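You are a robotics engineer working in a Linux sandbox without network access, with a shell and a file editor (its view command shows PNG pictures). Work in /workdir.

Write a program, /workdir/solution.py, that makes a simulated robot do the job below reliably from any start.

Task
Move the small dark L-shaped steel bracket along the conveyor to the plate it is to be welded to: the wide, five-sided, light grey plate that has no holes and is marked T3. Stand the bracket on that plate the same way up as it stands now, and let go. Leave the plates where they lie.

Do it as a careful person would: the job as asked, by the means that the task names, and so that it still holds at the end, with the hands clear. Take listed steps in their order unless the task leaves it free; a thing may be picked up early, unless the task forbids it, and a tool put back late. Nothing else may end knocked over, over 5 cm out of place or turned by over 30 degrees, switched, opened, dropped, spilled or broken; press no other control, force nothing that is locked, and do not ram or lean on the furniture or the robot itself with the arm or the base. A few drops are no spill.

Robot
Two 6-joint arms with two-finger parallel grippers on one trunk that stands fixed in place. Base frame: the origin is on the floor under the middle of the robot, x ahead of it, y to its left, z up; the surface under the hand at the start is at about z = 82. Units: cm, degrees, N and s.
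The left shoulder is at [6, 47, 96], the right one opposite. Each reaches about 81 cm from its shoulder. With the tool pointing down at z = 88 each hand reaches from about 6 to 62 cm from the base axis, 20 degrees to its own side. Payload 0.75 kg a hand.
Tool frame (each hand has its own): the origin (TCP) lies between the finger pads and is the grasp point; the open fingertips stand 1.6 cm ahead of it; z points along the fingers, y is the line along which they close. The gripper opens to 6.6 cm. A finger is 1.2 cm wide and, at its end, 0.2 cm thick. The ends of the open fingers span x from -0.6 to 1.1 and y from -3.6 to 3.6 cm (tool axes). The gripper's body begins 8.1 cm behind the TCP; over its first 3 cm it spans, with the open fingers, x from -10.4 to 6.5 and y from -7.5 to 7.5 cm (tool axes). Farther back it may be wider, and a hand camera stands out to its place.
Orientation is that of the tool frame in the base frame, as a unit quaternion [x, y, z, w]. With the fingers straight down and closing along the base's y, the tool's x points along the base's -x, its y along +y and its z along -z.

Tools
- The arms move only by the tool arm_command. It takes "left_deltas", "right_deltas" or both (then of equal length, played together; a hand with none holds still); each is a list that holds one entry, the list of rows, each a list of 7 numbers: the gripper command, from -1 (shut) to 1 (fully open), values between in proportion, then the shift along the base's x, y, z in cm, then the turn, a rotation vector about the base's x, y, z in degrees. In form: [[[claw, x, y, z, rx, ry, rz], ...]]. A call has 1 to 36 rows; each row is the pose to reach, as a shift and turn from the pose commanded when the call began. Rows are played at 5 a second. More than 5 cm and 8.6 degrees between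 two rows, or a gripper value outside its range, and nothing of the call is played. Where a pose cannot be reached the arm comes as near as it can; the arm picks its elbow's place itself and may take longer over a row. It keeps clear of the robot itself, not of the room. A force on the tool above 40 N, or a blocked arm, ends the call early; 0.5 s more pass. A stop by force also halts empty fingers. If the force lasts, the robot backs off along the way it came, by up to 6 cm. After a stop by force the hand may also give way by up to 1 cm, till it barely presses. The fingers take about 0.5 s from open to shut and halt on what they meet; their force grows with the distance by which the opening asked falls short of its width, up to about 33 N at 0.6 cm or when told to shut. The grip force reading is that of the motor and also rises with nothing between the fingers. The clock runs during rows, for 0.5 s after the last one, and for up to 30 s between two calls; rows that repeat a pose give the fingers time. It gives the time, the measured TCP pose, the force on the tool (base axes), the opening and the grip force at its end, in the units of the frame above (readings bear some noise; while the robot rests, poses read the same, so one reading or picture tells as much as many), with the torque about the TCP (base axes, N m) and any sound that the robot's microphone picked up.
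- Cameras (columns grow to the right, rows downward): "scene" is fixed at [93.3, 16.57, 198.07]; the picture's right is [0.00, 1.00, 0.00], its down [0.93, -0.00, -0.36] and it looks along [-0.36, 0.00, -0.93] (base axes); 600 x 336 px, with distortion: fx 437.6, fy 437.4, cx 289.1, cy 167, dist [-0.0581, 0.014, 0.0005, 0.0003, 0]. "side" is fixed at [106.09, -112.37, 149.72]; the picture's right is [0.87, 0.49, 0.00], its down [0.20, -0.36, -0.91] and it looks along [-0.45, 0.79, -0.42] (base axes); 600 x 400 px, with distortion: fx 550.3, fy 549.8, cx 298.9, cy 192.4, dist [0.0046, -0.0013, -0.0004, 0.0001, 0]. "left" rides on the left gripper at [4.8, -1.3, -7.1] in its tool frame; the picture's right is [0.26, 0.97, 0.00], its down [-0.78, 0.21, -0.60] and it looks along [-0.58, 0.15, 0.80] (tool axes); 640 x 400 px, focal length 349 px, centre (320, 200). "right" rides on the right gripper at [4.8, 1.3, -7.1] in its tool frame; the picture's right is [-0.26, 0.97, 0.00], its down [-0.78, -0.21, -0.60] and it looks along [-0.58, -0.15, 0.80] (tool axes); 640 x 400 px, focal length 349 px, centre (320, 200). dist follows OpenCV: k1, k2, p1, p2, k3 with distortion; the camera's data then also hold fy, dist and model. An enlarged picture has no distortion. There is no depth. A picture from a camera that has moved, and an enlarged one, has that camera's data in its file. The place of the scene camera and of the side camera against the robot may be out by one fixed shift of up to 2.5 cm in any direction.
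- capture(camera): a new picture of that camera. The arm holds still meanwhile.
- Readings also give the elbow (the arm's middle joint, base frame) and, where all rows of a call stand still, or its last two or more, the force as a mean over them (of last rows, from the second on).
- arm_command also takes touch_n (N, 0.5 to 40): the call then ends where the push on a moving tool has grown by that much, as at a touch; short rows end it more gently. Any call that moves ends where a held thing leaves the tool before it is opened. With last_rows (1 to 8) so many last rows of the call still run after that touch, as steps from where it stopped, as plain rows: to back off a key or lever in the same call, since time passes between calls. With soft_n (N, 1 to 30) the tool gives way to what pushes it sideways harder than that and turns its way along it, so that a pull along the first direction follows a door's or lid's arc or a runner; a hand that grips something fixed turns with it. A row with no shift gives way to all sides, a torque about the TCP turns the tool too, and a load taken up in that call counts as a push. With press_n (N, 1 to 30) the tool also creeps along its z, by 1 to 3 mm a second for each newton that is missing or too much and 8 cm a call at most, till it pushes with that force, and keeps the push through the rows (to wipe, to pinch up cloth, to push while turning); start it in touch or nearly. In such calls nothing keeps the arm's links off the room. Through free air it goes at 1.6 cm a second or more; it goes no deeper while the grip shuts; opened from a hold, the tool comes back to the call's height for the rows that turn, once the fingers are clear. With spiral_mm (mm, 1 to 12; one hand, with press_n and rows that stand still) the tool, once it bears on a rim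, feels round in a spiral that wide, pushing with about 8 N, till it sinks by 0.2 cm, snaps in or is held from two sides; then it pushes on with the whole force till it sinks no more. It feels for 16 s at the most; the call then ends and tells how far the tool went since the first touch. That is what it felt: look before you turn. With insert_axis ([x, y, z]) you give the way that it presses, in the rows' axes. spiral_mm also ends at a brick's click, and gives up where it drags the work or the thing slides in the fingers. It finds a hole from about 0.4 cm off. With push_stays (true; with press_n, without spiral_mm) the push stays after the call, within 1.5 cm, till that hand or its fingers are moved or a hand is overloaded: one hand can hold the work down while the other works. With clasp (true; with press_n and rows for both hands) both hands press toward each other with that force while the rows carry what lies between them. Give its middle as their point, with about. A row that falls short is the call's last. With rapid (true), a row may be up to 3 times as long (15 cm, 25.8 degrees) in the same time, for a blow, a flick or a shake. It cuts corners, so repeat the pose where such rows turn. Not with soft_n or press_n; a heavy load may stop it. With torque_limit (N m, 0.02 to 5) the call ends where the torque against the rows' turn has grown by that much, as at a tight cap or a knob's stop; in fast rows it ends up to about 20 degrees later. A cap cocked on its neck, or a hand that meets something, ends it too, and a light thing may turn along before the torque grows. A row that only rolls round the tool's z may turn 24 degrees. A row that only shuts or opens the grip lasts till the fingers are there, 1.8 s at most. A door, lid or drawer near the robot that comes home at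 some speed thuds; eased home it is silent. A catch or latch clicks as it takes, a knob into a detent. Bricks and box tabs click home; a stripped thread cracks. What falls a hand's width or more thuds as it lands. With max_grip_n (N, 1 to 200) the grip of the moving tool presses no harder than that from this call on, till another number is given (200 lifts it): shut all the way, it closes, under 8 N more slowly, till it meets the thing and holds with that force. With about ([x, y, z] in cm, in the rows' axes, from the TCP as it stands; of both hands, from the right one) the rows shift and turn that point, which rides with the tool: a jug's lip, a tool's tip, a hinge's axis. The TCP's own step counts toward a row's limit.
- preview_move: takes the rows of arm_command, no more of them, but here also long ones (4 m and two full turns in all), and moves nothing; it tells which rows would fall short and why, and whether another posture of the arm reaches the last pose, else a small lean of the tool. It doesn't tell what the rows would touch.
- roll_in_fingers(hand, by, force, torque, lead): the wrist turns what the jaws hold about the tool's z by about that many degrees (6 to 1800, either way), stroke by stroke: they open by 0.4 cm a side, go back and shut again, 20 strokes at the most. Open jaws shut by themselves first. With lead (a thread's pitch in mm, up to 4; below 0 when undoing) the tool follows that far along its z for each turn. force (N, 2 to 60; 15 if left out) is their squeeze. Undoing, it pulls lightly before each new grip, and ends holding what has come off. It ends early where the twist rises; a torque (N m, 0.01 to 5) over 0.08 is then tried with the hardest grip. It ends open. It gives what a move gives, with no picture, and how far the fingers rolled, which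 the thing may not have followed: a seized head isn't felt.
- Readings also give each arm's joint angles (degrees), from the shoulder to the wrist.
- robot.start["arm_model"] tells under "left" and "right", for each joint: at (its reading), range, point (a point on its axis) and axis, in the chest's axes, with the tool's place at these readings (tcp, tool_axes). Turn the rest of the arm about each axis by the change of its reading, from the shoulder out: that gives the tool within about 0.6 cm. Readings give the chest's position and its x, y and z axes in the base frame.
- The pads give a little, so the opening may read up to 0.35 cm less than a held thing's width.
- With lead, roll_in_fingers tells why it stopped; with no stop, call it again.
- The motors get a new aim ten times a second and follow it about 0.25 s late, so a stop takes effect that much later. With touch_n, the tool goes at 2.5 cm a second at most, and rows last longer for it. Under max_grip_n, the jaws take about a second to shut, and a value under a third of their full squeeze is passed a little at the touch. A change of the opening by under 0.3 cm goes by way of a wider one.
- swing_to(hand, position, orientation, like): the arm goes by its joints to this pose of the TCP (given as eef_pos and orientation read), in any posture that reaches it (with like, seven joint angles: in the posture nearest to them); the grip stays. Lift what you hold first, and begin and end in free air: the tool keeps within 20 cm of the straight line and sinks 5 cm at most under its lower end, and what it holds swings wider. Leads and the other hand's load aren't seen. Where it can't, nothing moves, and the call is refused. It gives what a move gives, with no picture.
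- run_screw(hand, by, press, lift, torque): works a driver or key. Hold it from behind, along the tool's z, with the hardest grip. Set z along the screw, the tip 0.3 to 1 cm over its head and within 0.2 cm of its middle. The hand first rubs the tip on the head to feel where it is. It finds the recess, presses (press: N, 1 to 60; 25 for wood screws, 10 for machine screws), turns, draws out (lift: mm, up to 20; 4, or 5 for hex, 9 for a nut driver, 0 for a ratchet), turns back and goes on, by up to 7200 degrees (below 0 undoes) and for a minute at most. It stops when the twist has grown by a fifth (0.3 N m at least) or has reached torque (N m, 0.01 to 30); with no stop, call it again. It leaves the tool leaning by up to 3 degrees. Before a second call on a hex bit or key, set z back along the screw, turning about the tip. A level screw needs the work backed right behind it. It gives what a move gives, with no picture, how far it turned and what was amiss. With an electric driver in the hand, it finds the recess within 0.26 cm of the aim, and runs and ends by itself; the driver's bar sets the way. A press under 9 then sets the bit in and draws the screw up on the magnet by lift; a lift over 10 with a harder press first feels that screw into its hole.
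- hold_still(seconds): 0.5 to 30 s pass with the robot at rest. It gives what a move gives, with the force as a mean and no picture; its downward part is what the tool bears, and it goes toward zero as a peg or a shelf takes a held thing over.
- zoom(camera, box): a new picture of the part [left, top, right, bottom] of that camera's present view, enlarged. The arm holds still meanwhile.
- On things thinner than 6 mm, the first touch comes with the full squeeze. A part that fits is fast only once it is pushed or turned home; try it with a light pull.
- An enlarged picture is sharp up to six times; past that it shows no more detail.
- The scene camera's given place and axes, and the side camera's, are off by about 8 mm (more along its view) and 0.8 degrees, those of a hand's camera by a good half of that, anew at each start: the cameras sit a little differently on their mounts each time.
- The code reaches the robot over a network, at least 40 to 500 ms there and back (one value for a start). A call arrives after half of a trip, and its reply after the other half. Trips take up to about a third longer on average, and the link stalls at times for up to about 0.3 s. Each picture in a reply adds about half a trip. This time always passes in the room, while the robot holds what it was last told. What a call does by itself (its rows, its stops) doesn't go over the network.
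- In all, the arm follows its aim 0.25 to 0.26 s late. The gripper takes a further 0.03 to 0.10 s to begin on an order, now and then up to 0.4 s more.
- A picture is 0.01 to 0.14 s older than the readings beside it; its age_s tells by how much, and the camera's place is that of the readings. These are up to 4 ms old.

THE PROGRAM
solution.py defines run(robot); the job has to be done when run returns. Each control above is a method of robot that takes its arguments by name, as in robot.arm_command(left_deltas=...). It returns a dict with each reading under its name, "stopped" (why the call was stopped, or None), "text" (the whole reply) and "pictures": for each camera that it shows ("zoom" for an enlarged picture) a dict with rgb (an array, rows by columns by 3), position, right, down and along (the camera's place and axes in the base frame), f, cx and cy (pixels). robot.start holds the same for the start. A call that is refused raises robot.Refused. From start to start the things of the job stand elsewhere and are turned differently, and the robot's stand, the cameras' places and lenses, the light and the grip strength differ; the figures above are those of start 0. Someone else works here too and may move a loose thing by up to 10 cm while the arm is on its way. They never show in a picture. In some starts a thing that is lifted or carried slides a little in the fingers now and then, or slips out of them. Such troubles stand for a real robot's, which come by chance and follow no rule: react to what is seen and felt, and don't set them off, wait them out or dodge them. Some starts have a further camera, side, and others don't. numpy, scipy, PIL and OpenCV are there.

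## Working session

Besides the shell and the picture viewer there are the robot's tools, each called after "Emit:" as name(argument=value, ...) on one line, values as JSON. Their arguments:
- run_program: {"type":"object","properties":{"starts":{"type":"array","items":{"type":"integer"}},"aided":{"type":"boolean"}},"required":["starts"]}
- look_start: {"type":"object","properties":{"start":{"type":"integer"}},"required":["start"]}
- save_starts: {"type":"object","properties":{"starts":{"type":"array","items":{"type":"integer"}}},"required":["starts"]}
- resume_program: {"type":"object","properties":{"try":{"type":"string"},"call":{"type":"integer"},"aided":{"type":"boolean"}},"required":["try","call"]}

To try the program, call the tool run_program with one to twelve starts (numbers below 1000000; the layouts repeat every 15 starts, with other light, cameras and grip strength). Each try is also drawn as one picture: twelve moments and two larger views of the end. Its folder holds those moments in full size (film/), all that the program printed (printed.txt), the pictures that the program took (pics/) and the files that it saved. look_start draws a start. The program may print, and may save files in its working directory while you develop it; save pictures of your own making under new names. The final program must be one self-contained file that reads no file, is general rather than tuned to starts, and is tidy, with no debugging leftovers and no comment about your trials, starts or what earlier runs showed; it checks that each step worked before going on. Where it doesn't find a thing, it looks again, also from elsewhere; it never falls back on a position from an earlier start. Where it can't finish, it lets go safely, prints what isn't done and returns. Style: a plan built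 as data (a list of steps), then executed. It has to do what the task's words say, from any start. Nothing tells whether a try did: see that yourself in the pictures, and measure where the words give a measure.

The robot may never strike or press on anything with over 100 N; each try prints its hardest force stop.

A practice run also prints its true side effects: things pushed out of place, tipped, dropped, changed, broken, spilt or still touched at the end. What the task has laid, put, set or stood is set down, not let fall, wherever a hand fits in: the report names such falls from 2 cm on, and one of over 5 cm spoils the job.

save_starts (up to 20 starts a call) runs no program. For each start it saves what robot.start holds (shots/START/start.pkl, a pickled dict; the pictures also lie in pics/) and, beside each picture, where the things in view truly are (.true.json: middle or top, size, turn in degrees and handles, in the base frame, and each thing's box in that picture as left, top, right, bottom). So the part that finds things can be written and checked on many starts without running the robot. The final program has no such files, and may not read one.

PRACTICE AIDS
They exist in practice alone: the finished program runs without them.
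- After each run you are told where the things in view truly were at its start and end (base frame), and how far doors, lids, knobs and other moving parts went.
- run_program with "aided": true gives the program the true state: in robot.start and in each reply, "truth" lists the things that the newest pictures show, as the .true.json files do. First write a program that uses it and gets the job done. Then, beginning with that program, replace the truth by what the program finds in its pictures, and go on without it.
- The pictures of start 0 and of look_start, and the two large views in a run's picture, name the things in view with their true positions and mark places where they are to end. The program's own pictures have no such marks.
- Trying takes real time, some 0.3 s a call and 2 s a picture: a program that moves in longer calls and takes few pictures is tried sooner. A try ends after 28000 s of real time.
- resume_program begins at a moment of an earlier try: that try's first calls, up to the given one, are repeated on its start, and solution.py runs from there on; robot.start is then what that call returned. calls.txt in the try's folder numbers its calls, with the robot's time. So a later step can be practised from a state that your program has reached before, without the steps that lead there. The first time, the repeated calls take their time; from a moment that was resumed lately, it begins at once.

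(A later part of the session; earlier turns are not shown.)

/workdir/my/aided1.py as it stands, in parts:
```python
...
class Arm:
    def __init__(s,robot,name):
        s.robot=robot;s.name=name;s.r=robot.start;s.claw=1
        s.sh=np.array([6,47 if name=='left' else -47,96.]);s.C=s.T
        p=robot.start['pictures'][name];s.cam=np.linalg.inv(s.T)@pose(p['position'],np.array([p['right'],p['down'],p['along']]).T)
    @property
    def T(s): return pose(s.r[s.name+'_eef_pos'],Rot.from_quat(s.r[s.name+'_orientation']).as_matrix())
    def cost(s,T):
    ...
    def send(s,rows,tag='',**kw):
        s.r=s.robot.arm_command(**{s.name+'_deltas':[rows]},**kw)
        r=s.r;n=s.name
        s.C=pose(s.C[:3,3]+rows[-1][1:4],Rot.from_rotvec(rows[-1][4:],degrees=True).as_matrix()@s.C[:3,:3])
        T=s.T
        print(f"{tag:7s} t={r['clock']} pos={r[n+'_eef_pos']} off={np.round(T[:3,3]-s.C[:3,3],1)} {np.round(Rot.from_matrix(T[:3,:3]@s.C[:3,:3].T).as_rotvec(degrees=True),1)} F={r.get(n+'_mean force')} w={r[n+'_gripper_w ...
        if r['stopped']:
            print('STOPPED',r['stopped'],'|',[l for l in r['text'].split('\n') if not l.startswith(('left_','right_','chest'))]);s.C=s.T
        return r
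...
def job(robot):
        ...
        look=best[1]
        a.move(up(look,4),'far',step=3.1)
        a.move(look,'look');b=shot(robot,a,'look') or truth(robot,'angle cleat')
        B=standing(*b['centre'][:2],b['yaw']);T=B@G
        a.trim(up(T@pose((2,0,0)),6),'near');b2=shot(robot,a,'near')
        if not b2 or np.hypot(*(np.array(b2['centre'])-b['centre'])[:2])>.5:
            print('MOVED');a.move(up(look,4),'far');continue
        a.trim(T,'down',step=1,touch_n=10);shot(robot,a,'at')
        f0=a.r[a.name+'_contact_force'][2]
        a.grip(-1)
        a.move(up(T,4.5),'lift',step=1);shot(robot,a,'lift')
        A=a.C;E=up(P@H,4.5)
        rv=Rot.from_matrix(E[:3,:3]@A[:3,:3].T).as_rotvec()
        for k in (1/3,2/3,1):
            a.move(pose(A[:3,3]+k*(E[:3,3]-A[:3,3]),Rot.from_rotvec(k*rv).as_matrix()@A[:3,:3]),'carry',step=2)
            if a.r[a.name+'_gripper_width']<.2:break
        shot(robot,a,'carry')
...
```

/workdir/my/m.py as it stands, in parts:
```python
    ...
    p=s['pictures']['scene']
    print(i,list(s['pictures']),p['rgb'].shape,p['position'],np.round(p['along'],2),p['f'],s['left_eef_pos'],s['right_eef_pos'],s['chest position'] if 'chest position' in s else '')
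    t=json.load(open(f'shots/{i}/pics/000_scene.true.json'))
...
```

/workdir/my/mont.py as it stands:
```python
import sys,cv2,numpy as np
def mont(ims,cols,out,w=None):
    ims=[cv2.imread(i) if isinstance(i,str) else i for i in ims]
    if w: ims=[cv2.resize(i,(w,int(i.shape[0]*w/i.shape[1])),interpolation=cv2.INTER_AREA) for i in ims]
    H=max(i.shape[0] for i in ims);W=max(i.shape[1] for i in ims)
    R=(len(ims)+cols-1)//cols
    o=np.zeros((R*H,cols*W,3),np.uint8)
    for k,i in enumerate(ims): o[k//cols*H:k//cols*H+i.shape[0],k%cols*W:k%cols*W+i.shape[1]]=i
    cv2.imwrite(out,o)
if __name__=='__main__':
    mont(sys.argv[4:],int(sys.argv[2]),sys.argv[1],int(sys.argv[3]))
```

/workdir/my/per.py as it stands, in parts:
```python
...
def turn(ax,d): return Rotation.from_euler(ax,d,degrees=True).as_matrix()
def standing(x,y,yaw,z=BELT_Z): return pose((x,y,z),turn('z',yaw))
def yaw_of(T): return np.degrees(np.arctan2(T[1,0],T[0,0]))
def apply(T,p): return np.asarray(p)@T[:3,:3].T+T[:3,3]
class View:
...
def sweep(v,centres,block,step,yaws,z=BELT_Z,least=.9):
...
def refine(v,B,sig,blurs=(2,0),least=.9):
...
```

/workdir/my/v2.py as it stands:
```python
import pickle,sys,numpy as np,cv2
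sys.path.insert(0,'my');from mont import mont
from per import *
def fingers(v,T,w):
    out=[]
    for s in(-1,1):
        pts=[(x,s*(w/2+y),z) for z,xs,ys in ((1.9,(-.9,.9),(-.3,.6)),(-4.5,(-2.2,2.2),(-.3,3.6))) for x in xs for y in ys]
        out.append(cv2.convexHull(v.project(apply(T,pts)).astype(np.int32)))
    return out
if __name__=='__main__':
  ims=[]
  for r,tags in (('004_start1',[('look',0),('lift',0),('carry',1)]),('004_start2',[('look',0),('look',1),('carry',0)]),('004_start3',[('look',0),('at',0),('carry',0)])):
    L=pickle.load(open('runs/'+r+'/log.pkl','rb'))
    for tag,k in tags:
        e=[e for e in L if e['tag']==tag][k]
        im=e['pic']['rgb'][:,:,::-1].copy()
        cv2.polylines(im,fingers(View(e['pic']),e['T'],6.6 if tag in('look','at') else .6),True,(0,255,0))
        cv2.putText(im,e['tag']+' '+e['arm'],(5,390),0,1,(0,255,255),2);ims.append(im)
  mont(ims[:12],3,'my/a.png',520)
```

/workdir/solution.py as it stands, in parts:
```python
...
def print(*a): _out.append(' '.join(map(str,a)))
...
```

View /workdir/runs/005_start12/film.png

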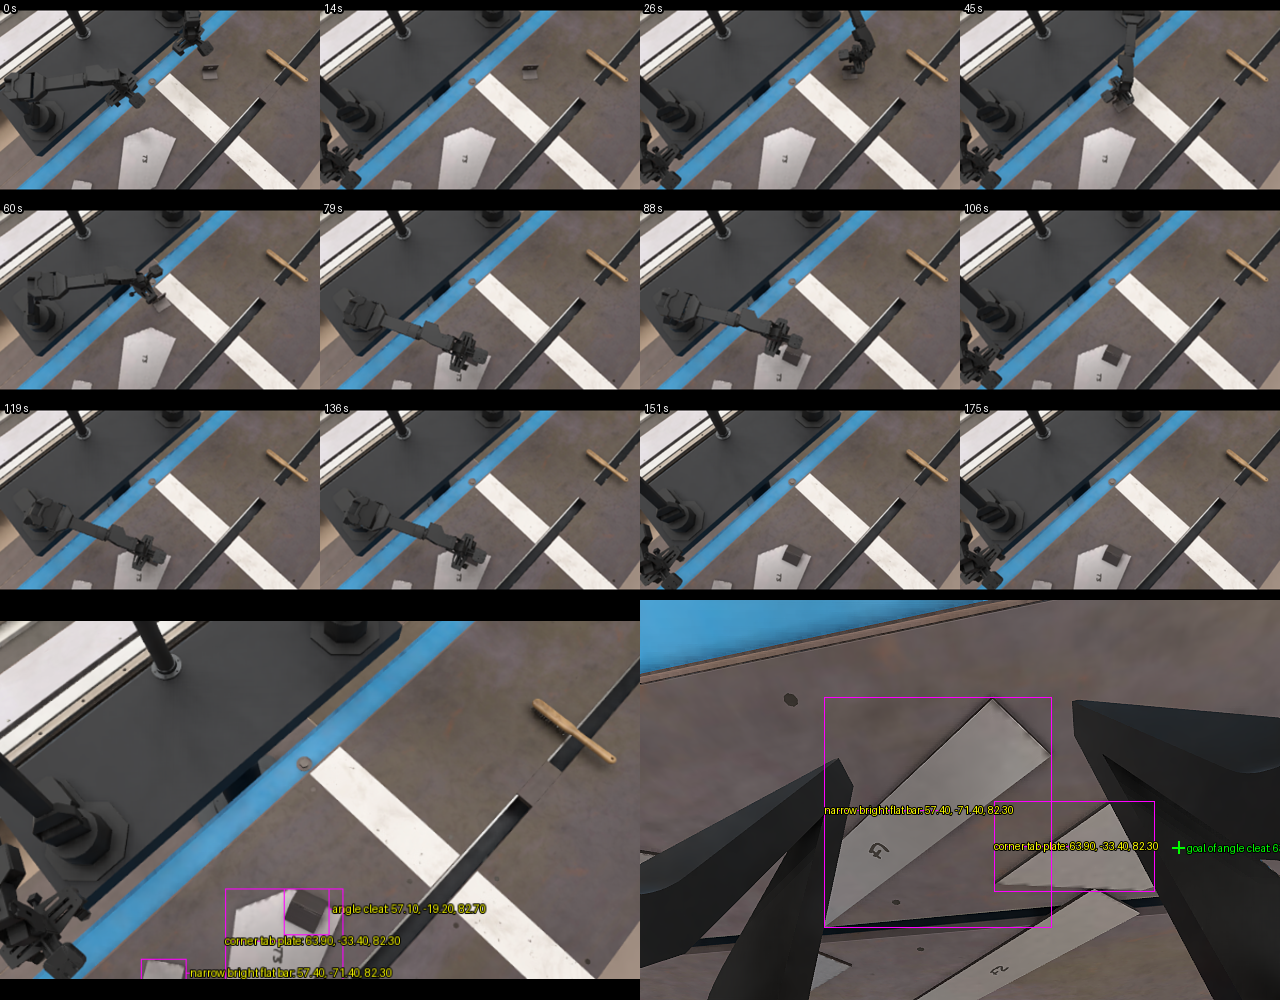

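```bash
cd /workdir; cat > my/t2.py <<'E'
import sys,pickle,json,time,glob;sys.path.insert(0,'my')
from per import *
import per
from v2 import fingers
from multiprocessing import Pool
cv2.setNumThreads(1)
def one(f):
    L=pickle.load(open(f,'rb'));out=[f.split('/')[1]];neg=[]
    for e in L:
        t=[t for t in e['truth'] if t['name']=='angle cleat']
        if not t or t[0]['tilt']>20: continue
        t=t[0];c=np.array(t['centre'])
        if e['tag'] in('cand','zoom'):
            v=View(e['pic']);c0=e['c'][1:3] if 'c' in e else c[:2]
            o=sweep(v,[c0],10,.25,range(0,360,8))
            s,B=refine(v,standing(*o[0][1:]),[5,5,0,0,0,50])
            d=B[:2,3]-c[:2]
            if np.hypot(*d)>6: neg.append(round(float(s),2))
            else: out.append('Z%.2f(%.1f,%.1f,%.0f)'%(s,*d,(yaw_of(B)-t['yaw']+180)%360-180))
        if e['tag'] in('look',):
            v=View(e['pic']);cv2.fillPoly(v.free,fingers(v,e['T'],6.6),0)
            o=sweep(v,[c[:2]+[i,j] for i in(-3,0,3) for j in(-3,0,3)],3,.25,t['yaw']+np.arange(-12,13,6),least=.6)
            s3,B3=refine(v,standing(*o[0][1:]),[5,5,0,0,0,50],(4,2,0),least=.6)
            s,B=refine(v,B3,[5,5,1,4,4,50],(3,1.5,0),least=.6)
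            d=apply(B,(0,0,3))-c;r=Rotation.from_matrix(B[:3,:3]@turn('z',-t['yaw'])).as_rotvec(degrees=True)
            out.append('\n    %s %.2f>%.2f d3=%s d6=%s r=%s'%(e['arm'][0],s3,s,np.round(B3[:2,3]-c[:2],1),np.round(d,1),np.round(r,0)))
    return ' '.join([o for o in out if o[0]!='\n'])+' neg'+str(neg)+''.join([o for o in out if o[0]=='\n'])
with Pool(2) as p:
    for o in p.map(one,sorted(glob.glob('runs/00[45]*/log.pkl'))): print(o)
E
export OMP_NUM_THREADS=1 OPENBLAS_NUM_THREADS=1; time python3 my/t2.py
```

```text
004_start1 Z0.88(1.2,-2.0,-1) Z0.81(1.2,-2.2,-0) Z0.95(1.0,-1.8,-1) Z0.97(0.4,-1.5,-1) neg[]
    l 0.87>0.90 d3=[ 1.4 -1.2] d6=[ 1.2 -1.1  0.1] r=[-1. -2.  0.]
    l 0.76>0.80 d3=[ 1.5 -0.8] d6=[ 1.3 -0.7  0.2] r=[-0. -2.  0.]
    r 0.90>0.92 d3=[0.2 0.5] d6=[ 0.3  0.6 -0.1] r=[ 3. -0. -2.]
004_start2 Z0.87(-0.8,1.6,-1) Z0.87(-0.7,1.8,-1) Z0.87(-1.5,2.0,1) neg[]
    l 0.65>0.79 d3=[ 0.3 -0.7] d6=[ 0.3 -0.7 -0.1] r=[ 0. -2. -1.]
    r 0.63>0.83 d3=[-0.5 -1.6] d6=[-0.2 -1.3 -1. ] r=[-1.  3. -0.]
004_start3 Z0.92(-0.1,-0.8,1) Z0.94(-0.1,-0.6,1) Z0.94(-0.2,-0.5,-0) Z0.93(-0.1,-0.2,-1) neg[]
    l 0.87>0.93 d3=[0.1 0.5] d6=[0.  0.6 0.5] r=[ 0.  0. -1.]
    r 0.88>0.89 d3=[-0.2 -0.3] d6=[-0.1 -0.1 -0.2] r=[-0. -0.  1.]
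    r 0.79>0.80 d3=[-0.3 -0. ] d6=[-0.4 -0.   0.1] r=[-0. -0.  1.]
005_start10 Z0.94(0.3,-0.1,-1) Z0.95(0.3,-0.1,-0) Z0.95(0.5,0.1,-0) Z0.93(-0.1,0.5,0) neg[0.62, 0.73, 0.7, 0.57]
    l 0.68>0.87 d3=[-0.5  1.8] d6=[-0.5  1.7  0. ] r=[ 3.  1. -4.]
    r 0.75>0.91 d3=[-0.1 -1.8] d6=[ 0.2 -1.  -0.9] r=[-2.  1.  3.]
005_start11 Z0.89(1.7,1.0,-0) Z0.89(1.7,1.0,-1) Z0.94(1.6,1.3,-0) Z0.95(1.3,1.2,-1) neg[0.59, 0.51, 0.46, 0.44]
    l 0.64>0.77 d3=[-0.4  1.8] d6=[-0.5  1.6 -0.5] r=[ 3.  1. -5.]
    r 0.72>0.72 d3=[-0.8  0. ] d6=[-0.8 -0.   0.1] r=[ 0. -0. -5.]
005_start12 Z0.88(0.2,-1.4,-0) Z0.89(0.2,-1.4,-0) Z0.88(0.5,-0.6,0) neg[0.46, 0.45, 0.46, 0.52]
    l 0.93>0.93 d3=[ 0.2 -0.4] d6=[ 0.2 -0.4 -0. ] r=[-1. -0.  1.]
    r 0.73>0.92 d3=[ 0.2 -1.4] d6=[ 0.2 -1.1 -0.7] r=[-0.  4. -5.]
005_start13 Z0.91(1.5,-0.7,2) Z0.91(1.5,-0.7,2) Z0.89(1.9,-0.1,1) Z0.94(2.0,0.6,2) neg[0.64, 0.53, 0.53, 0.64]
    l 0.76>0.85 d3=[ 0.6 -0.5] d6=[ 0.3 -0.4  0.4] r=[-1. -1.  4.]
    r 0.77>0.88 d3=[-0.2  0.8] d6=[ 0.   1.  -0.8] r=[1. 0. 2.]
005_start14 Z0.94(0.7,-0.5,-0) Z0.95(0.7,-0.5,0) Z0.95(0.7,-0.3,0) Z0.91(0.5,-0.2,1) neg[0.6, 0.52, 0.46, 0.53]
    l 0.82>0.93 d3=[-0.6  1.1] d6=[-0.7  1.  -0.3] r=[2. 1. 2.]
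    r 0.90>0.91 d3=[0.1 0.3] d6=[0.1 0.3 0. ] r=[ 1. -1. -3.]
005_start16 Z0.91(2.3,0.2,-0) Z0.91(2.3,0.2,-1) Z0.93(2.2,0.2,-1) Z0.94(2.2,0.3,-0) Z0.97(1.6,0.4,0) neg[0.68, 0.66, 0.64, 0.43]
    l 0.84>0.90 d3=[ 0.2 -0.9] d6=[ 0.3 -1.  -0.4] r=[-1. -1.  1.]
    l 0.78>0.83 d3=[ 0.2 -0.5] d6=[ 0.3 -0.6 -0.5] r=[-0. -3. -0.]
    r 0.89>0.94 d3=[-0.1  0.5] d6=[ 0.   0.7 -0.4] r=[ 2. -1. -1.]
005_start22 Z0.93(0.1,-0.3,1) Z0.90(0.1,-0.3,1) Z0.93(0.0,-0.1,1) Z0.91(0.3,-0.2,1) Z0.95(0.6,0.4,1) neg[0.59, 0.48, 0.42, 0.41]
    l 0.61>0.72 d3=[-1.4 -1.6] d6=[-1.6 -1.4  0.3] r=[-1. -4.  1.]
    l 0.61>0.73 d3=[-1.2 -1.5] d6=[-1.4 -1.3  0.4] r=[-1. -4.  0.]
    r 0.75>0.93 d3=[0.5 1.2] d6=[ 0.6  1.4 -0.3] r=[-0. -4.  1.]
005_start4 Z0.89(-0.1,0.6,-0) Z0.92(-0.2,0.6,-0) Z0.95(-0.3,1.0,1) Z0.91(-0.7,1.2,0) neg[0.62, 0.59, 0.57, 0.6]
    l 0.83>0.91 d3=[ 0.4 -0.3] d6=[ 0.3 -0.4 -0.5] r=[ 2. -1.  0.]
    r 0.59>0.92 d3=[ 1.  -0.8] d6=[ 1.4 -0.3 -0.5] r=[-2. -3.  0.]
005_start5 Z0.91(0.8,-1.2,0) Z0.91(0.8,-1.2,1) Z0.93(0.8,-1.0,1) Z0.98(1.0,-0.5,1) neg[0.45, 0.53, 0.46, 0.58]
    l 0.86>0.89 d3=[-0.4 -1.3] d6=[-0.3 -1.2 -0.4] r=[-0. -1.  0.]
    r 0.88>0.91 d3=[-0.5  0.4] d6=[-0.4  0.5 -0.2] r=[0. 0. 3.]
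005_start6 Z0.78(-0.2,1.6,1) Z0.79(-0.2,1.7,1) Z0.94(-0.4,1.3,1) Z0.94(-0.5,1.2,1) neg[0.56, 0.52, 0.58, 0.51]
    l 0.75>0.85 d3=[0.3 0.3] d6=[ 0.8  0.1 -0.6] r=[ 1. -0.  0.]
    r 0.79>0.92 d3=[-0.3  1.3] d6=[-0.4  1.2  0.5] r=[ 3.  0. -3.]
005_start8 Z0.85(0.1,-2.3,-0) Z0.86(0.1,-2.4,-0) Z0.88(0.5,-1.9,-180) Z0.89(-0.0,-1.2,0) neg[0.64, 0.51, 0.51, 0.51]
    l 0.71>0.86 d3=[ 0.3 -1.7] d6=[ 0.1 -1.4  0.4] r=[-4. -1.  2.]
    r 0.75>0.91 d3=[-0.6 -1.5] d6=[-0.6 -1.4 -0.1] r=[ 1.  4. -3.]
005_start9 Z0.88(1.8,-2.0,0) Z0.90(1.8,-2.0,1) Z0.93(1.6,-1.8,1) Z0.92(1.7,-1.7,1) Z0.93(1.5,-1.0,0) neg[0.51, 0.48, 0.43, 0.4]
    l 0.82>0.90 d3=[0.4 1.5] d6=[0.5 1.5 0.3] r=[2. 1. 4.]
    l 0.85>0.91 d3=[0.2 1.5] d6=[0.1 1.5 0.1] r=[2. 1. 4.]
    r 0.82>0.94 d3=[ 0.2 -0.6] d6=[ 0.4 -0.1 -0.7] r=[-1.  0. -1.]
real	0m31.989s
user	0m59.637s
sys	0m1.032s
```

```bash
cd /workdir; cat > my/core.py <<'E'
"""Stand the L-shaped bracket on the five-sided plate.

The bracket is found by matching its edges, first in a fixed camera and then in
the camera of the hand that takes it. It is pinched by its upright leg, carried
low and lowered until the surface bears it. Where no arm reaches both the
bracket and the plate, one arm first stands it on a free spot between the two.

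Units are cm, degrees and N. Poses are 4 x 4 matrices in the base frame.
"""
from collections import namedtuple
from itertools import product

import cv2
import numpy as np
from scipy.spatial.transform import Rotation

# The work. In the bracket's frame the origin lies under the middle of its foot,
# x runs from the upright leg to the toe and y along the bend.
BELT_Z = 82.0
AREA_X, AREA_Y = (25.0, 100.0), (-80.0, 80.0)
CELL = 0.4
STEEL = 0.6
FOOT, LENGTH, HEIGHT = 6.0, 8.0, 6.0
PINCH = np.array([(STEEL - FOOT) / 2, 0.0, 3.6])
PLATE_MIN_WIDTH = 15.0

# The robot.
WRIST_TO_TCP = 20.0
EASY_REACH, FULL_REACH = 53.0, 59.5
MAX_ROLL = 125.0
BODY_CORNERS = np.array(list(product((-10.4, 6.5), (-7.5, 7.5), (-8.1,))))
POINTING_DOWN = np.diag([-1.0, 1.0, -1.0])
OPEN, HALF_OPEN, SHUT = 1.0, 0.0, -1.0

# The way of working.
TRAVEL_Z = 104.0
CLEARANCE = 3.6
STRIDE = 8.0
SURE_MATCH, FAIR_MATCH, NEAR_MATCH = 0.8, 0.66, 0.5
MAX_PLANS = 8


class Setback(Exception):
    """A step did not work; a fresh look and a new plan may help."""


class Stuck(Exception):
    """The job cannot be finished."""


# ---------------------------------------------------------------- geometry

def pose(position=(0, 0, 0), axes=np.eye(3)):
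    position, axes = np.asarray(position, float), np.asarray(axes, float)
    result = np.zeros(np.broadcast_shapes(position.shape[:-1], axes.shape[:-2]) + (4, 4))
    result[..., :3, :3], result[..., :3, 3], result[..., 3, 3] = axes, position, 1
    return result


def turn(axis, degrees):
    return spin(np.eye(3)["xyz".index(axis)] * degrees)


def spin(vector):
    return Rotation.from_rotvec(vector, degrees=True).as_matrix()


def spin_vector(axes):
    return Rotation.from_matrix(axes).as_rotvec(degrees=True)


def standing(x, y, z, yaw):
    return pose((x, y, z), turn("z", yaw))


def shifted(frame, shift):
    return pose(shift) @ frame


def raised(frame, height):
    return shifted(frame, (0, 0, height))


def placed(frame, points):
    return points @ np.swapaxes(frame[..., :3, :3], -1, -2) + frame[..., None, :3, 3]


def heading(vector):
    return np.degrees(np.arctan2(vector[..., 1], vector[..., 0]))


def wrapped(degrees):
    return (degrees + 180) % 360 - 180


def difference(frame, origin):
    """Shift and turn, about the base's axes, that lead from origin to frame."""
    return np.r_[frame[:3, 3] - origin[:3, 3], spin_vector(frame[:3, :3] @ origin[:3, :3].T)]


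def displaced(frame, change):
    return pose(frame[:3, 3] + change[:3], spin(change[3:]) @ frame[:3, :3])


def level_grid(width, step):
    ticks = np.arange(-width / 2, width / 2 - 1e-6, step) + step / 2
    return np.array(list(product(ticks, ticks, (0.0,))))


# ---------------------------------------------------------------- pictures

class View:
    """A picture with its camera. `free` is 0 where the fingers block it."""

    def __init__(self, picture, blockers=()):
        self.rgb = np.asarray(picture["rgb"], np.float32)
        self.size = np.array(self.rgb.shape[1::-1])
        self.eye = np.array(picture["position"], float)
        axes = np.array([picture["right"], picture["down"], picture["along"]], float)
        self.from_base = pose(-axes @ self.eye, axes)
        self.focal = float(picture["f"]), float(picture.get("fy", picture["f"]))
        self.centre = float(picture["cx"]), float(picture["cy"])
        self.radial = [float(k) for k in picture.get("dist", (0, 0))[:2]]
        self.free = np.ones(self.rgb.shape[:2], np.float32)
        for solid in blockers:
            cv2.fillConvexPoly(self.free, cv2.convexHull(self.project(solid).astype(np.int32)), 0)
        self.fields = {}

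    def project(self, points, frames=np.eye(4)):
        """Pixels of points that are given in one frame, or in each of many."""
        chain = (self.from_base @ frames).astype(np.float32)
        local = chain[..., :3, :3] @ np.asarray(points, np.float32).T + chain[..., :3, 3:]
        depth = np.maximum(local[..., 2, :], 0.3)
        x, y = local[..., 0, :] / depth, local[..., 1, :] / depth
        square = np.minimum(x * x + y * y, 2)
        bend = 1 + square * (self.radial[0] + square * self.radial[1])
        return np.stack([x * bend * self.focal[0] + self.centre[0],
                         y * bend * self.focal[1] + self.centre[1]], -1)

    def scale(self, point):
        """Pixels to a centimetre at that point."""
        return self.focal[0] / max(self.from_base[2] @ np.r_[point, 1], 1)

    def shows(self, point):
        return sample(self.free, self.project([point])[None])[0, 0] > 0.5

    def edge_field(self, grain, blur):
        """For each pixel: the gradient's doubled angle as a vector, which is as
        long for a faint edge as for a strong one, and whether the pixel is free."""
        if (grain, 0) not in self.fields:
            image = cv2.GaussianBlur(np.log(self.rgb + 15), (0, 0), grain)
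            gx, gy = cv2.Scharr(image, -1, 1, 0), cv2.Scharr(image, -1, 0, 1)
            parts = (gx * gx - gy * gy, 2 * gx * gy, gx * gx + gy * gy)
            field = cv2.GaussianBlur(np.dstack([part.sum(2) for part in parts]), (0, 0), grain)
            field /= field[..., 2:] + 3 * np.median(field[..., 2][self.free > 0]) + 1e-6
            field[..., 2] = 1
            self.fields[grain, 0] = field * self.free[..., None]
        if (grain, blur) not in self.fields:
            self.fields[grain, blur] = cv2.GaussianBlur(self.fields[grain, 0], (0, 0), blur)
        return self.fields[grain, blur]


def sample(image, pixels):
    return cv2.remap(image, np.ascontiguousarray(pixels - 0.5, np.float32), None, cv2.INTER_LINEAR)


class Shape:
    """The edges of a thing as short pieces, and the boxes that may hide them."""

    def __init__(self, edges, boxes=(), piece=0.7):
        points, steps = [], []
        for start, end in np.array(edges, float):
            count = max(1, round(np.linalg.norm(end - start) / piece))
            points += [start + (end - start) * (k + 0.5) / count for k in range(count)]
            steps += [(end - start) / count] * count
        self.points, self.steps, self.boxes = np.array(points), np.array(steps), np.array(boxes)
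        self.corners = np.unique(np.reshape(edges, (-1, 3)), axis=0)

    def seen_from(self, eye):
        rays = eye - self.points + 1e-9
        seen = np.ones(len(rays), bool)
        for low, high in self.boxes:
            a, b = (low + 0.02 - self.points) / rays, (high - 0.02 - self.points) / rays
            seen &= np.minimum(a, b).max(1).clip(0) >= np.maximum(a, b).min(1)
        return self.points[seen], self.steps[seen]

    def match(self, view, frames, slack=0.0, share=0.9):
        """How well each of some neighbouring poses fits the picture, up to 1.
        Edges may lie off by `slack`; `share` of them is expected to be in view."""
        middle = frames.mean(0)
        eye = np.linalg.solve(middle, np.r_[view.eye, 1])[:3]
        points, steps = self.seen_from(eye)
        along = view.project(points + 0.1 * steps, middle) - view.project(points, middle)
        rays = (eye - points) / np.linalg.norm(eye - points, axis=1, keepdims=True)
        weights = np.linalg.norm(np.cross(steps, rays), axis=1)
        weights /= weights.sum()
        doubled = 2 * np.arctan2(along[:, 1], along[:, 0])
        scale = view.scale(placed(middle, points).mean(0))
        field = view.edge_field(0.7 * min(3, max(1, round(scale / 18))), min(20, round(slack * scale)))
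        found = sample(field, view.project(points, frames))
        agreement = -found[..., 0] @ (weights * np.cos(doubled)) - found[..., 1] @ (weights * np.sin(doubled))
        return agreement / np.maximum(found[..., 2] @ weights, share)

    def sweep(self, view, guesses, shifts, slack, share=0.9):
        """Each guess at the best of the shifts, as (match, pose), the best first."""
        results = []
        for guess in guesses:
            frames = pose(guess[:3, 3] + shifts, guess[:3, :3])
            scores = self.match(view, frames, slack, share)
            results.append((scores.max(), frames[scores.argmax()].copy()))
        return sorted(results, key=lambda result: -result[0])

    def refine(self, view, guess, freedom, share=0.9):
        """The best (match, pose) near the guess. `freedom` tells how far the pose
        is likely to be off: three shifts and three turns in the shape's own axes."""
        random = np.random.default_rng(0)
        freedom = np.array(freedom, float)
        mean, spread = np.zeros(6), np.diag(np.minimum(freedom, (0.4, 0.4, 0.5, 3, 3, 4)) ** 2)
        for slack in np.r_[np.linspace(0.2, 0, 14), np.zeros(4)]:
            trials = random.multivariate_normal(mean, spread, 400)
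            frames = guess @ pose(trials[:, :3], spin(trials[:, 3:]))
            scores = self.match(view, frames, slack, share)
            order = np.argsort(0.005 * ((trials / freedom) ** 2).sum(1) - scores)[:30]
            moves = trials[order] - mean
            mean, spread = mean + moves.mean(0), 0.3 * spread + 0.7 * moves.T @ moves / len(moves)
        return scores[order[0]], frames[order[0]]

    def fit(self, view, guesses, shifts, freedom, share=0.9):
        best = self.sweep(view, guesses, shifts, 0.14, share)[:3]
        return max((self.refine(view, guess, freedom, share) for _, guess in best), key=lambda result: result[0])


def bracket_shape():
    heel, toe, end = -FOOT / 2, FOOT / 2, LENGTH / 2
    profile = [(heel, 0), (toe, 0), (toe, STEEL), (heel + STEEL, STEEL), (heel + STEEL, HEIGHT), (heel, HEIGHT)]
    edges = []
    for (x, z), (next_x, next_z) in zip(profile, profile[1:] + profile[:1]):
        edges += [((x, y, z), (next_x, y, next_z)) for y in (-end, end)] + [((x, -end, z), (x, end, z))]
    return Shape(edges, [((heel, -end, 0), (toe, end, STEEL)), ((heel, -end, 0), (heel + STEEL, end, HEIGHT))])


BRACKET = bracket_shape()
LEVEL = (3, 3, 0.5, 1.5, 1.5, 20)
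ABOUT_LEVEL = (3, 3, 0.8, 4, 4, 15)
PINCHED = (0.4, 1, 1, 8, 2, 2)


def bracket_candidates(view, count):
    """Places where the picture looks most like the standing bracket."""
    blocks = [(x, y, BELT_Z) for x in np.arange(AREA_X[0] + 8, 80, 12) for y in np.arange(-60, 61, 12)]
    guesses = [standing(*block, yaw) for block in blocks for yaw in range(0, 360, 12)
               if any(view.shows(block + corner) for corner in level_grid(16, 8))]
    places = []
    for _, frame in BRACKET.sweep(view, guesses, level_grid(12, 0.5), 0.25):
        if len(places) < count and all(np.linalg.norm(frame[:3, 3] - place) > 7 for place in places):
            places.append(frame[:3, 3])
    return places


def bracket_from_afar(view, place, freedom):
    guesses = [standing(*place, yaw) for yaw in range(0, 360, 8)]
    return BRACKET.fit(view, guesses, level_grid(10, 0.25), freedom)


def bracket_from_hand(view, expected):
    """From straight above the two ends of the foot look alike, so both ways are tried."""
    guesses = [shifted(expected, block) @ pose(axes=turn("z", way + yaw))
               for block in level_grid(12, 4) for way in (0, 180) for yaw in (-12, -6, 0, 6, 12)]
    return BRACKET.fit(view, guesses, level_grid(4, 0.25), ABOUT_LEVEL, 0.75)


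def bracket_from_near(view, expected):
    guesses = [expected @ pose(axes=turn("z", yaw)) for yaw in (-4, 0, 4)]
    return BRACKET.fit(view, guesses, level_grid(4, 0.2), (2, 2, 0.5, 2, 2, 5), 0.4)


def bracket_in_fingers(view, expected):
    """A pinched bracket can only slide and turn in the plane of its upright leg."""
    guesses = [expected @ pose(PINCH, turn("x", angle)) @ pose(-PINCH) for angle in range(-30, 31, 5)]
    slides = np.array(list(product((0,), np.arange(-2.4, 2.5, 0.2), np.arange(-3.6, 0.9, 0.2))))
    return BRACKET.fit(view, guesses, slides @ expected[:3, :3].T, PINCHED, 0.3)


def lettering_on_foot(view, bracket):
    """Whether the pale lettering that one leg bears is on the leg that lies flat."""
    spots = np.array(list(product(np.linspace(-1, 1.8, 24), np.linspace(-2, 2, 32), (STEEL,))))
    grey = sample(view.rgb.mean(2), view.project(spots, bracket).reshape(24, 32, 2))
    strokes = cv2.morphologyEx(grey, cv2.MORPH_TOPHAT, np.ones((7, 7), np.uint8))
    return (strokes > 0.25 * np.median(grey)).mean() > 0.06


# ---------------------------------------------------------------- the belt from above

class BeltMap:
    """A picture laid flat on the belt: rows run along x and columns along y."""

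    def __init__(self, view):
        x, y = np.meshgrid(np.arange(*AREA_X, CELL), np.arange(*AREA_Y, CELL), indexing="ij")
        points = np.column_stack([x.ravel(), y.ravel(), np.full(x.size, BELT_Z + STEEL)])
        pixels = view.project(points).reshape(*x.shape, 2)
        rgb = cv2.GaussianBlur(sample(view.rgb, pixels), (0, 0), 0.7) + 1
        self.seen = sample(view.free, pixels) > 0.99
        rgb /= np.median(rgb[self.seen], axis=0)
        self.brightness = rgb.mean(2)
        self.coloured = np.ptp(rgb, axis=2) > 0.45 * self.brightness

    @staticmethod
    def places(cells):
        return np.reshape(cells, (-1, 2))[:, ::-1] * CELL + (AREA_X[0], AREA_Y[0])

    @staticmethod
    def cells(places):
        return np.round((places[:, :2] - (AREA_X[0], AREA_Y[0])) / CELL).astype(np.int32)[:, ::-1].copy()

    def plate(self):
        """The wide, light, five-sided patch with the fewest holes, or None."""
        margin = cv2.distanceTransform(np.pad(self.seen, 1).astype(np.uint8), cv2.DIST_L2, 3)[1:-1, 1:-1]
        for level in (1.35, 1.5, 1.25, 1.7, 1.15, 1.9):
            light = ((self.brightness > level) & ~self.coloured & self.seen).astype(np.uint8)
            light = cv2.morphologyEx(light, cv2.MORPH_OPEN, np.ones((3, 3), np.uint8))
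            found = []
            for contour in cv2.findContours(light, cv2.RETR_EXTERNAL, cv2.CHAIN_APPROX_NONE)[0]:
                patch = cv2.fillPoly(np.zeros_like(light), [contour], 1)
                width = 2 * CELL * cv2.distanceTransform(np.pad(patch, 1), cv2.DIST_L2, 5).max()
                hull = cv2.convexHull(contour)
                if width < PLATE_MIN_WIDTH or cv2.contourArea(contour) < 0.8 * cv2.contourArea(hull):
                    continue
                corners = main_corners(hull[:, 0], 1.2 / CELL)
                sides = [(a, b) for a, b in zip(corners, np.roll(corners, -1, 0))
                         if margin[tuple((a + b)[::-1] // 2)] > 3]
                cut_off = margin[patch > 0].min() <= 3
                long_sides = sum(np.linalg.norm(a - b) * CELL > 4 for a, b in sides)
                if long_sides == 5 or (cut_off and long_sides == 4):
                    holes = cv2.connectedComponents(patch & (1 - light))[0]
                    found.append((holes, Plate(self.places(corners), [self.places(side) for side in sides])))
            if found:
                return min(found, key=lambda item: item[0])[1]
        return None

    def room(self, plate, bracket, places):
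        """Distance from each place to the plate, a rail, a slot or a loose tool."""
        blocked = ((self.coloured | (self.brightness < 0.55)) & self.seen).astype(np.uint8)
        cv2.circle(blocked, self.cells(bracket[None, :3, 3])[0].tolist(), round(LENGTH / CELL), 0, -1)
        blocked |= (self.coloured & (self.brightness > 1)).astype(np.uint8)
        blocked = cv2.morphologyEx(blocked, cv2.MORPH_OPEN, np.ones((4, 4), np.uint8))
        cv2.fillPoly(blocked, [self.cells(plate.outline())], 1)
        columns, rows = self.cells(places).T
        return CELL * cv2.distanceTransform(1 - blocked, cv2.DIST_L2, 5)[rows, columns]


def main_corners(polygon, tolerance):
    """Drop the corners of a convex polygon that hardly stand out."""
    while len(polygon) > 3:
        before, after = np.roll(polygon, 1, 0) - polygon, np.roll(polygon, -1, 0) - polygon
        areas = np.abs(before[:, 0] * after[:, 1] - before[:, 1] * after[:, 0])
        slight = areas < tolerance * np.linalg.norm(after - before, axis=1)
        if not slight.any():
            break
        polygon = np.delete(polygon, np.where(slight, areas, np.inf).argmin(), 0)
    return polygon


class Plate:
    """The plate's outline as it was seen, about a frame in the middle of its top."""

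    def __init__(self, corners, sides):
        moments = cv2.moments(corners.astype(np.float32))
        middle = np.array([moments["m10"], moments["m01"]]) / moments["m00"]
        self.frame = standing(*middle, BELT_Z + STEEL, 0)
        self.corners = np.pad(corners - middle, ((0, 0), (0, 1)))
        self.shape = Shape(np.pad(np.array(sides) - middle, ((0, 0), (0, 0), (0, 1))))

    def outline(self):
        return placed(self.frame, self.corners)[:, :2]

    def depth(self, points):
        """How far inside the outline the outermost of the points lies."""
        outline = self.outline().astype(np.float32)
        return min(cv2.pointPolygonTest(outline, (float(x), float(y)), True) for x, y, _ in points)

    def follow(self, view):
        """Find the outline again, partly hidden as it may be; tell whether it is seen."""
        stayed = self.shape.sweep(view, [self.frame], level_grid(1.2, 0.4), 0.25, 0.7)[0][0]
        guesses = [self.frame @ pose(axes=turn("z", yaw)) for yaw in range(-30, 31, 2)]
        score, frame = self.shape.sweep(view, guesses, level_grid(24.4, 0.4), 0.25, 0.7)[0]
        if score > max(stayed + 0.15, 0.4):
            self.frame, stayed = frame, score
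        return stayed > 0.4


# ---------------------------------------------------------------- arms

class Arm:
    """One arm. Its soft joints trail the command; `lag` is by how much."""

    def __init__(self, robot, name):
        self.robot, self.name, self.reading = robot, name, robot.start
        joints = np.array(robot.start["arm_model"][name]["point"]) + robot.start["chest position"]
        self.shoulder = joints[1]
        self.span = np.linalg.norm(joints[3] - joints[1]) + np.linalg.norm(joints[5] - joints[3])
        self.command, self.claw = self.pose, OPEN
        self.camera = np.linalg.inv(View(robot.start["pictures"][name]).from_base @ self.pose)
        outward = np.sign(self.shoulder[1])
        self.rest = pose((self.shoulder[0] + 24, self.shoulder[1] + 8 * outward, TRAVEL_Z + 2), POINTING_DOWN)

    def read(self, what):
        return self.reading[f"{self.name}_{what}"]

    @property
    def pose(self):
        return pose(self.read("eef_pos"), Rotation.from_quat(self.read("orientation")).as_matrix())

    @property
    def lag(self):
        return difference(self.pose, self.command)

    @property
    def support(self):
        """The upward force on the tool."""
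        return self.reading.get(f"{self.name}_mean force", self.read("contact_force"))[2]

    @property
    def holds(self):
        return self.claw == SHUT and self.read("gripper_width") > STEEL / 3

    def fingers(self):
        """Two wedges that enclose the fingers."""
        wedge = np.array([*product((-0.9, 0.9), (-0.3, 0.6), (2.0,)), *product((-2.2, 2.2), (-0.3, 3.6), (-4.5,))])
        wedge[:, 1] += self.read("gripper_width") / 2
        return [placed(self.pose, wedge * (1, side, 1)) for side in (-1, 1)]

    def wrist(self, tool):
        """The wrist's centre, from the shoulder."""
        return tool[..., :3, 3] - WRIST_TO_TCP * tool[..., :3, 2] - self.shoulder

    def roll(self, tool):
        return wrapped(heading(tool[..., :3, 1]) - 90 - heading(self.wrist(tool)))

    def upper_arm_slope(self, tool):
        wrist = self.wrist(tool)
        reach = np.linalg.norm(wrist)
        return np.arcsin(wrist[2] / reach) + np.arccos(min(reach / self.span, 1))

    def strain(self, tool):
        """How awkward tool poses are; infinite for those that cannot be taken."""
        reach, roll = np.linalg.norm(self.wrist(tool), axis=-1), np.abs(self.roll(tool))
        possible = (reach < FULL_REACH) & (reach > 22) & (roll < MAX_ROLL)
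        return np.where(possible, (reach - EASY_REACH).clip(0) ** 2 + (roll / 40) ** 2, np.inf)

    def path(self, target, fractions):
        """Poses on an arc round the shoulder, along which the reach changes steadily."""
        ends = []
        for tool in (self.pose, target):
            wrist, roll = self.wrist(tool), self.roll(tool)
            tilt = spin_vector(turn("z", -heading(wrist) - roll) @ tool[:3, :3] @ POINTING_DOWN)
            ends.append(np.r_[heading(wrist), np.hypot(*wrist[:2]), wrist[2], roll, tilt])
        poses = []
        for fraction in fractions:
            bearing, radius, height, roll, *tilt = ends[0] + fraction * (ends[1] - ends[0])
            axes = turn("z", bearing + roll) @ spin(tilt) @ POINTING_DOWN
            wrist = self.shoulder + turn("z", bearing) @ (radius, 0, height)
            poses.append(pose(wrist + WRIST_TO_TCP * axes[:, 2], axes))
        return poses

    def move(self, target, lag=np.zeros(6), pace=2.5):
        """Go smoothly to the target, `pace` cm a row, expecting to trail by `lag`."""
        outline = self.path(target, np.linspace(0, 1, 9))
        legs = np.array([difference(b, a) for a, b in zip(outline, outline[1:])])
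        rows = 8 * max(np.linalg.norm(legs[:, :3], axis=1).max() / pace, np.linalg.norm(legs[:, 3:], axis=1).max() / 5)
        count = max(2, int(np.ceil(rows)))
        fractions = (1 - np.cos(np.linspace(0, np.pi, count + 1)[1:])) / 2
        change = lag - self.lag
        lead = int(np.ceil(max(np.linalg.norm(change[:3]) / 2, np.linalg.norm(change[3:]) / 4)))
        commands = [displaced(self.pose, -self.lag - change * (k + 1) / lead) for k in range(lead)]
        commands += [displaced(tool, -lag) for tool in self.path(target, fractions)]
        self.play(commands + commands[-1:] * 2)

    def nudge(self, height):
        self.move(raised(self.pose, height), self.lag, pace=1.0)

    def grip(self, claw):
        self.claw = claw
        self.play([self.command] * 3)

    def play(self, commands):
        for first in range(0, len(commands), 36):
            batch = commands[first:first + 36]
            rows = [[self.claw, *difference(command, self.command).tolist()] for command in batch]
            self.reading = self.robot.arm_command(**{f"{self.name}_deltas": [rows]})
            self.command = self.pose if self.reading["stopped"] else batch[-1]
            if self.reading["stopped"]:
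                raise Setback(self.reading["stopped"])


def pinch(flip, tilt, lean):
    """The tool in the bracket's frame. It may tilt freely in the plane of the upright
    leg; a lean out of that plane tips the bracket by as much once the fingers shut."""
    return pose(PINCH, turn("y", lean) @ turn("x", tilt) @ turn("z", flip) @ POINTING_DOWN)


STYLES = np.array(list(product((-90, 90), range(-50, 51, 10), (0, -5, 5, -10, 10, -20, 20, -30, 30, -40, 40))))
PINCHES = np.array([pinch(*style) for style in STYLES])
HOLDS = np.array([pinch(flip, tilt, 0) for flip, tilt, _ in STYLES])
STYLE_COSTS = np.where(placed(PINCHES, BODY_CORNERS)[..., 2].min(1) > 2.5,
                       (STYLES[:, 1] / 10) ** 2 + (STYLES[:, 2] / 2) ** 2, np.inf)


def pick_costs(arm, brackets):
    """The cost of each style of pinch, for each pose of the bracket."""
    return arm.strain(raised(brackets[..., None, :, :] @ PINCHES, CLEARANCE)) + STYLE_COSTS


def transfer_costs(arm, bracket, goals):
    """The cost of taking the bracket to each goal (rows) with each style (columns)."""
    return pick_costs(arm, bracket) + arm.strain(raised(goals[:, None] @ HOLDS, CLEARANCE))


# ---------------------------------------------------------------- the job

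Step = namedtuple("Step", "what action arguments", defaults=((),))
Transfer = namedtuple("Transfer", "cost style goal")


class Job:
    """What is known of the scene, and the steps that a plan is made of."""

    def __init__(self, robot):
        self.robot = robot
        self.arms = {name: Arm(robot, name) for name in ("left", "right")}
        self.belt = self.plate = None
        self.bracket = None        # as the survey saw it, or where it was set down
        self.lettering_down = None  # which way up it stood when first seen
        self.sighted = None        # as the working hand sees it, with that arm's errors
        self.transfer = None
        self.in_hand = None        # the bracket in the tool's frame
        self.free_support = 0.0    # what joint friction reads as force on the way down
        self.lift_lag = np.zeros(6)

    # Looking.

    def look(self, camera, box=None):
        if box is None:
            picture = self.robot.capture(camera=camera)["pictures"][camera]
        else:
            picture = self.robot.zoom(camera=camera, box=box)["pictures"]["zoom"]
        return View(picture, self.arms[camera].fingers() if camera in self.arms else ())

    def lookouts(self):
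        """Views of the belt, as (camera, view): from the fixed cameras, then from the hands."""
        for camera in ("scene", "side"):
            if camera in self.robot.start["pictures"]:
                yield camera, self.look(camera)
        for arm in self.arms.values():
            for bearing in np.sign(arm.shoulder[1]) * np.array([-5, -20, -35, -50]):
                around = turn("z", bearing)
                arm.move(pose(arm.shoulder + around @ (32, 0, 20), around @ POINTING_DOWN))
                yield arm.name, self.look(arm.name)
            arm.move(arm.rest)

    def surface_z(self, place):
        return BELT_Z + (STEEL if self.plate.depth([place]) > 0 else 0)

    def clear_hands(self):
        for arm in self.arms.values():
            if np.linalg.norm(difference(arm.pose, arm.rest)[:3]) < 5:
                continue
            if arm.pose[2, 3] < TRAVEL_Z - 5:
                inward = -4 * turn("z", heading(arm.wrist(arm.pose)))[:, 0]
                arm.move(raised(shifted(arm.pose, inward), TRAVEL_Z - 2 - arm.pose[2, 3]))
            arm.move(arm.rest, pace=3.0)
            if np.linalg.norm(difference(arm.pose, arm.rest)[:3]) > 8:
                raise Setback(f"the {arm.name} hand did not get clear")

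    def find_plate(self):
        for _, view in self.lookouts():
            if self.plate and self.plate.follow(view):
                return
            plate = BeltMap(view).plate()
            if plate:
                self.plate = plate
                return
        raise Setback("the five-sided plate is not to be seen")

    def examine(self, camera, view, place):
        """Enlarge a place and fit the bracket there; gives (match, pose, enlarged view)."""
        place = np.r_[place[:2], self.surface_z(place)]
        middle, reach = view.project([place + (0, 0, 2)])[0], 9 * view.scale(place)
        middle = middle.clip(0, view.size)
        box = np.r_[np.maximum(middle - reach, 0), np.minimum(middle + reach, view.size)]
        close = self.look(camera, box.astype(int).tolist())
        return *bracket_from_afar(close, place, ABOUT_LEVEL if camera in self.arms else LEVEL), close

    def likely_places(self, view):
        if self.bracket is not None and view.shows(self.bracket[:3, 3]):
            yield self.bracket[:3, 3]
        yield from bracket_candidates(view, 10)

    def find_bracket(self):
        for camera, view in self.lookouts():
            if camera == "scene":
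                self.belt = BeltMap(view)
            best = (0, None, None)
            for place in self.likely_places(view):
                best = max(best, self.examine(camera, view, place), key=lambda result: result[0])
                if best[0] > SURE_MATCH:
                    break
            if best[0] > FAIR_MATCH:
                self.bracket = best[1]
                if camera == "scene":
                    self.check_way_up(best[2])
                return
        raise Setback("no standing bracket is to be seen")

    def check_way_up(self, view):
        lettering_down = lettering_on_foot(view, self.bracket)
        if self.lettering_down is None:
            self.lettering_down = lettering_down
        if lettering_down != self.lettering_down:
            raise Stuck("the bracket has tipped onto its other leg")

    # Choosing.

    def to_plate(self, arm, bracket):
        goals = np.array([standing(*self.plate.frame[:3, 3], yaw) for yaw in range(0, 360, 10)])
        shifts = [shift for shift in level_grid(15, 3) if self.plate.depth([self.plate.frame[:3, 3] + shift]) > 8]
        shifts = np.array(shifts or [(0, 0, 0)])
        extra = np.repeat(2 * (shifts ** 2).sum(1), len(goals))
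        return self.cheapest(arm, bracket, np.concatenate([shifted(goals, shift) for shift in shifts]), extra)

    def to_relay(self, arm, bracket):
        taker = next(other for other in self.arms.values() if other is not arm)
        spots = np.array(list(product(np.arange(34, 60, 2.0), np.arange(-12, 13, 2.0), (BELT_Z,))))
        room = self.belt.room(self.plate, self.bracket, spots)
        spots, room = spots[room > 7], room[room > 7]
        if not len(spots):
            return Transfer(np.inf, None, None)
        yaws = [way + yaw for way in (0, 180) for yaw in range(-30, 31, 15)]
        goals = np.array([standing(*spot, yaw) for spot in spots for yaw in yaws])
        extra = pick_costs(taker, goals).min(1) + np.repeat(3 * (10 - room).clip(0) ** 2, len(yaws))
        return self.cheapest(arm, bracket, goals, extra)

    @staticmethod
    def cheapest(arm, bracket, goals, extra):
        turning = np.abs(wrapped(heading(goals[:, :3, 0]) - heading(bracket[:3, 0]))) / 30
        costs = transfer_costs(arm, bracket, goals) + (extra + turning)[:, None]
        goal, style = np.unravel_index(costs.argmin(), costs.shape)
        return Transfer(costs[goal, style], style, goals[goal])

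    def route(self):
        """The transfers that bring the bracket to the plate, as (arm, chooser of the goal)."""
        near, far = sorted(self.arms.values(), key=lambda arm: np.linalg.norm(self.plate.frame[:3, 3] - arm.shoulder))
        routes = [(self.to_plate(arm, self.bracket).cost, [(arm, self.to_plate)]) for arm in (near, far)]
        routes.append((self.to_relay(far, self.bracket).cost + 10, [(far, self.to_relay), (near, self.to_plate)]))
        cost, legs = min(routes, key=lambda route: route[0])
        if not np.isfinite(cost):
            raise Setback("the bracket or the plate is out of reach")
        return legs

    def choose(self, arm, chooser, bracket):
        self.transfer = chooser(arm, bracket)
        if not np.isfinite(self.transfer.cost):
            raise Setback(f"the bracket is out of the {arm.name} arm's reach")

    # Taking.

    def sight(self, arm, chooser):
        """Look at the whole bracket between the open fingers."""
        self.choose(arm, chooser, self.bracket)
        axes = (self.bracket @ PINCHES)[:, :3, :3]
        aim = placed(arm.camera, np.array([(0, -4, 21)]))[0]
        stations = pose(self.bracket[:3, 3] + (0, 0, 2) - axes @ aim, axes)
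        costs = arm.strain(raised(stations, 3)) + ((STYLES[:, 1:] / 10) ** 2).sum(1)
        costs[STYLES[:, 0] != STYLES[self.transfer.style, 0]] = np.inf
        if not np.isfinite(costs.min()):
            raise Setback("the hand's camera cannot be brought to the bracket")
        arm.move(raised(stations[costs.argmin()], 3), pace=3.0)
        arm.move(stations[costs.argmin()], pace=1.0)
        self.free_support = arm.support
        score, self.sighted = bracket_from_hand(self.look(arm.name), self.bracket)
        if score < FAIR_MATCH:
            raise Setback("the bracket is not where it was seen")
        if self.sighted[:3, 0] @ self.bracket[:3, 0] < 0:
            self.bracket = self.bracket @ pose(axes=turn("z", 180))
            self.choose(arm, chooser, self.bracket)

    def resight(self, arm):
        score, sighted = bracket_from_near(self.look(arm.name), self.sighted)
        if score < NEAR_MATCH:
            raise Setback("the bracket is no longer under the hand")
        self.sighted = sighted

    def straddle(self, arm):
        """Bring the open fingers down on either side of the upright leg, looking on the way."""
        grasp = PINCHES[self.transfer.style]
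        backward = np.array([0, np.sign(grasp[1, 0]), 0])
        for back, height in ((4.0, 6.5), (0.0, 2.5)):
            arm.move(raised(self.sighted @ shifted(grasp, back * backward), height), pace=1.2)
            self.resight(arm)
        arm.move(self.sighted @ grasp, pace=0.8)
        for _ in range(2):
            if np.linalg.norm(difference(arm.pose, self.sighted @ grasp)[:3]) > 0.45:
                arm.move(self.sighted @ grasp, arm.lag, pace=0.8)
            if arm.support > self.free_support + 5:
                break
        self.resight(arm)
        if np.linalg.norm(difference(arm.pose, self.sighted @ grasp)[:3]) > 1.6:
            raise Setback("the fingers did not come to the middle of the upright leg")

    def take(self, arm):
        arm.grip(SHUT)
        if not arm.holds or arm.read("gripper_width") > 3 * STEEL:
            raise Setback("the fingers did not shut on the upright leg")
        tool = np.linalg.inv(self.sighted) @ arm.pose
        self.in_hand = np.linalg.inv(pose((PINCH[0], *tool[1:3, 3]), HOLDS[self.transfer.style][:3, :3]))

    # Carrying.

    def check_hold(self, arm):
        """Make sure that the bracket is still held, and see how it hangs now."""
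        if not arm.holds:
            raise Setback("the bracket slipped out of the fingers")
        view, expected = self.look(arm.name), arm.pose @ self.in_hand
        stayed = BRACKET.refine(view, expected, PINCHED, 0.3)
        slid = bracket_in_fingers(view, expected)
        score, bracket = slid if slid[0] > stayed[0] + 0.08 else stayed
        if score > NEAR_MATCH:
            self.in_hand = np.linalg.inv(arm.pose) @ bracket

    def height_error(self):
        """By how much the working hand sees things higher than they are."""
        return self.sighted[2, 3] - self.surface_z(self.bracket[:3, 3])

    def gap(self, tool, surface):
        """From the lowest corner of the held bracket down to that height."""
        return placed(tool @ self.in_hand, BRACKET.corners)[:, 2].min() - surface - self.height_error()

    def hovering(self, bracket):
        """The tool pose that holds the bracket level at carrying height over this pose."""
        level = standing(*bracket[:2, 3], BELT_Z + CLEARANCE + self.height_error(), heading(bracket[:3, 0]))
        return level @ np.linalg.inv(self.in_hand)

    def keep_aloft(self, arm):
        for _ in range(5):
            self.check_hold(arm)
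            if self.gap(arm.pose, BELT_Z) > CLEARANCE - 1.2:
                return
            arm.move(self.hovering(arm.pose @ self.in_hand), arm.lag, pace=1.0)
            self.lift_lag = min(self.lift_lag, arm.lag, key=lambda lag: lag[2])
        raise Setback("the bracket does not come clear of the belt")

    def lift(self, arm):
        arm.move(self.hovering(self.sighted), pace=1.0)
        arm.move(self.hovering(self.sighted), arm.lag, pace=1.0)
        self.lift_lag = arm.lag
        self.keep_aloft(arm)

    def expected_lag(self, arm, target):
        """Friction makes the loaded arm hang far lower while its upper arm rises than while it sinks."""
        rising = arm.upper_arm_slope(target) > arm.upper_arm_slope(arm.pose)
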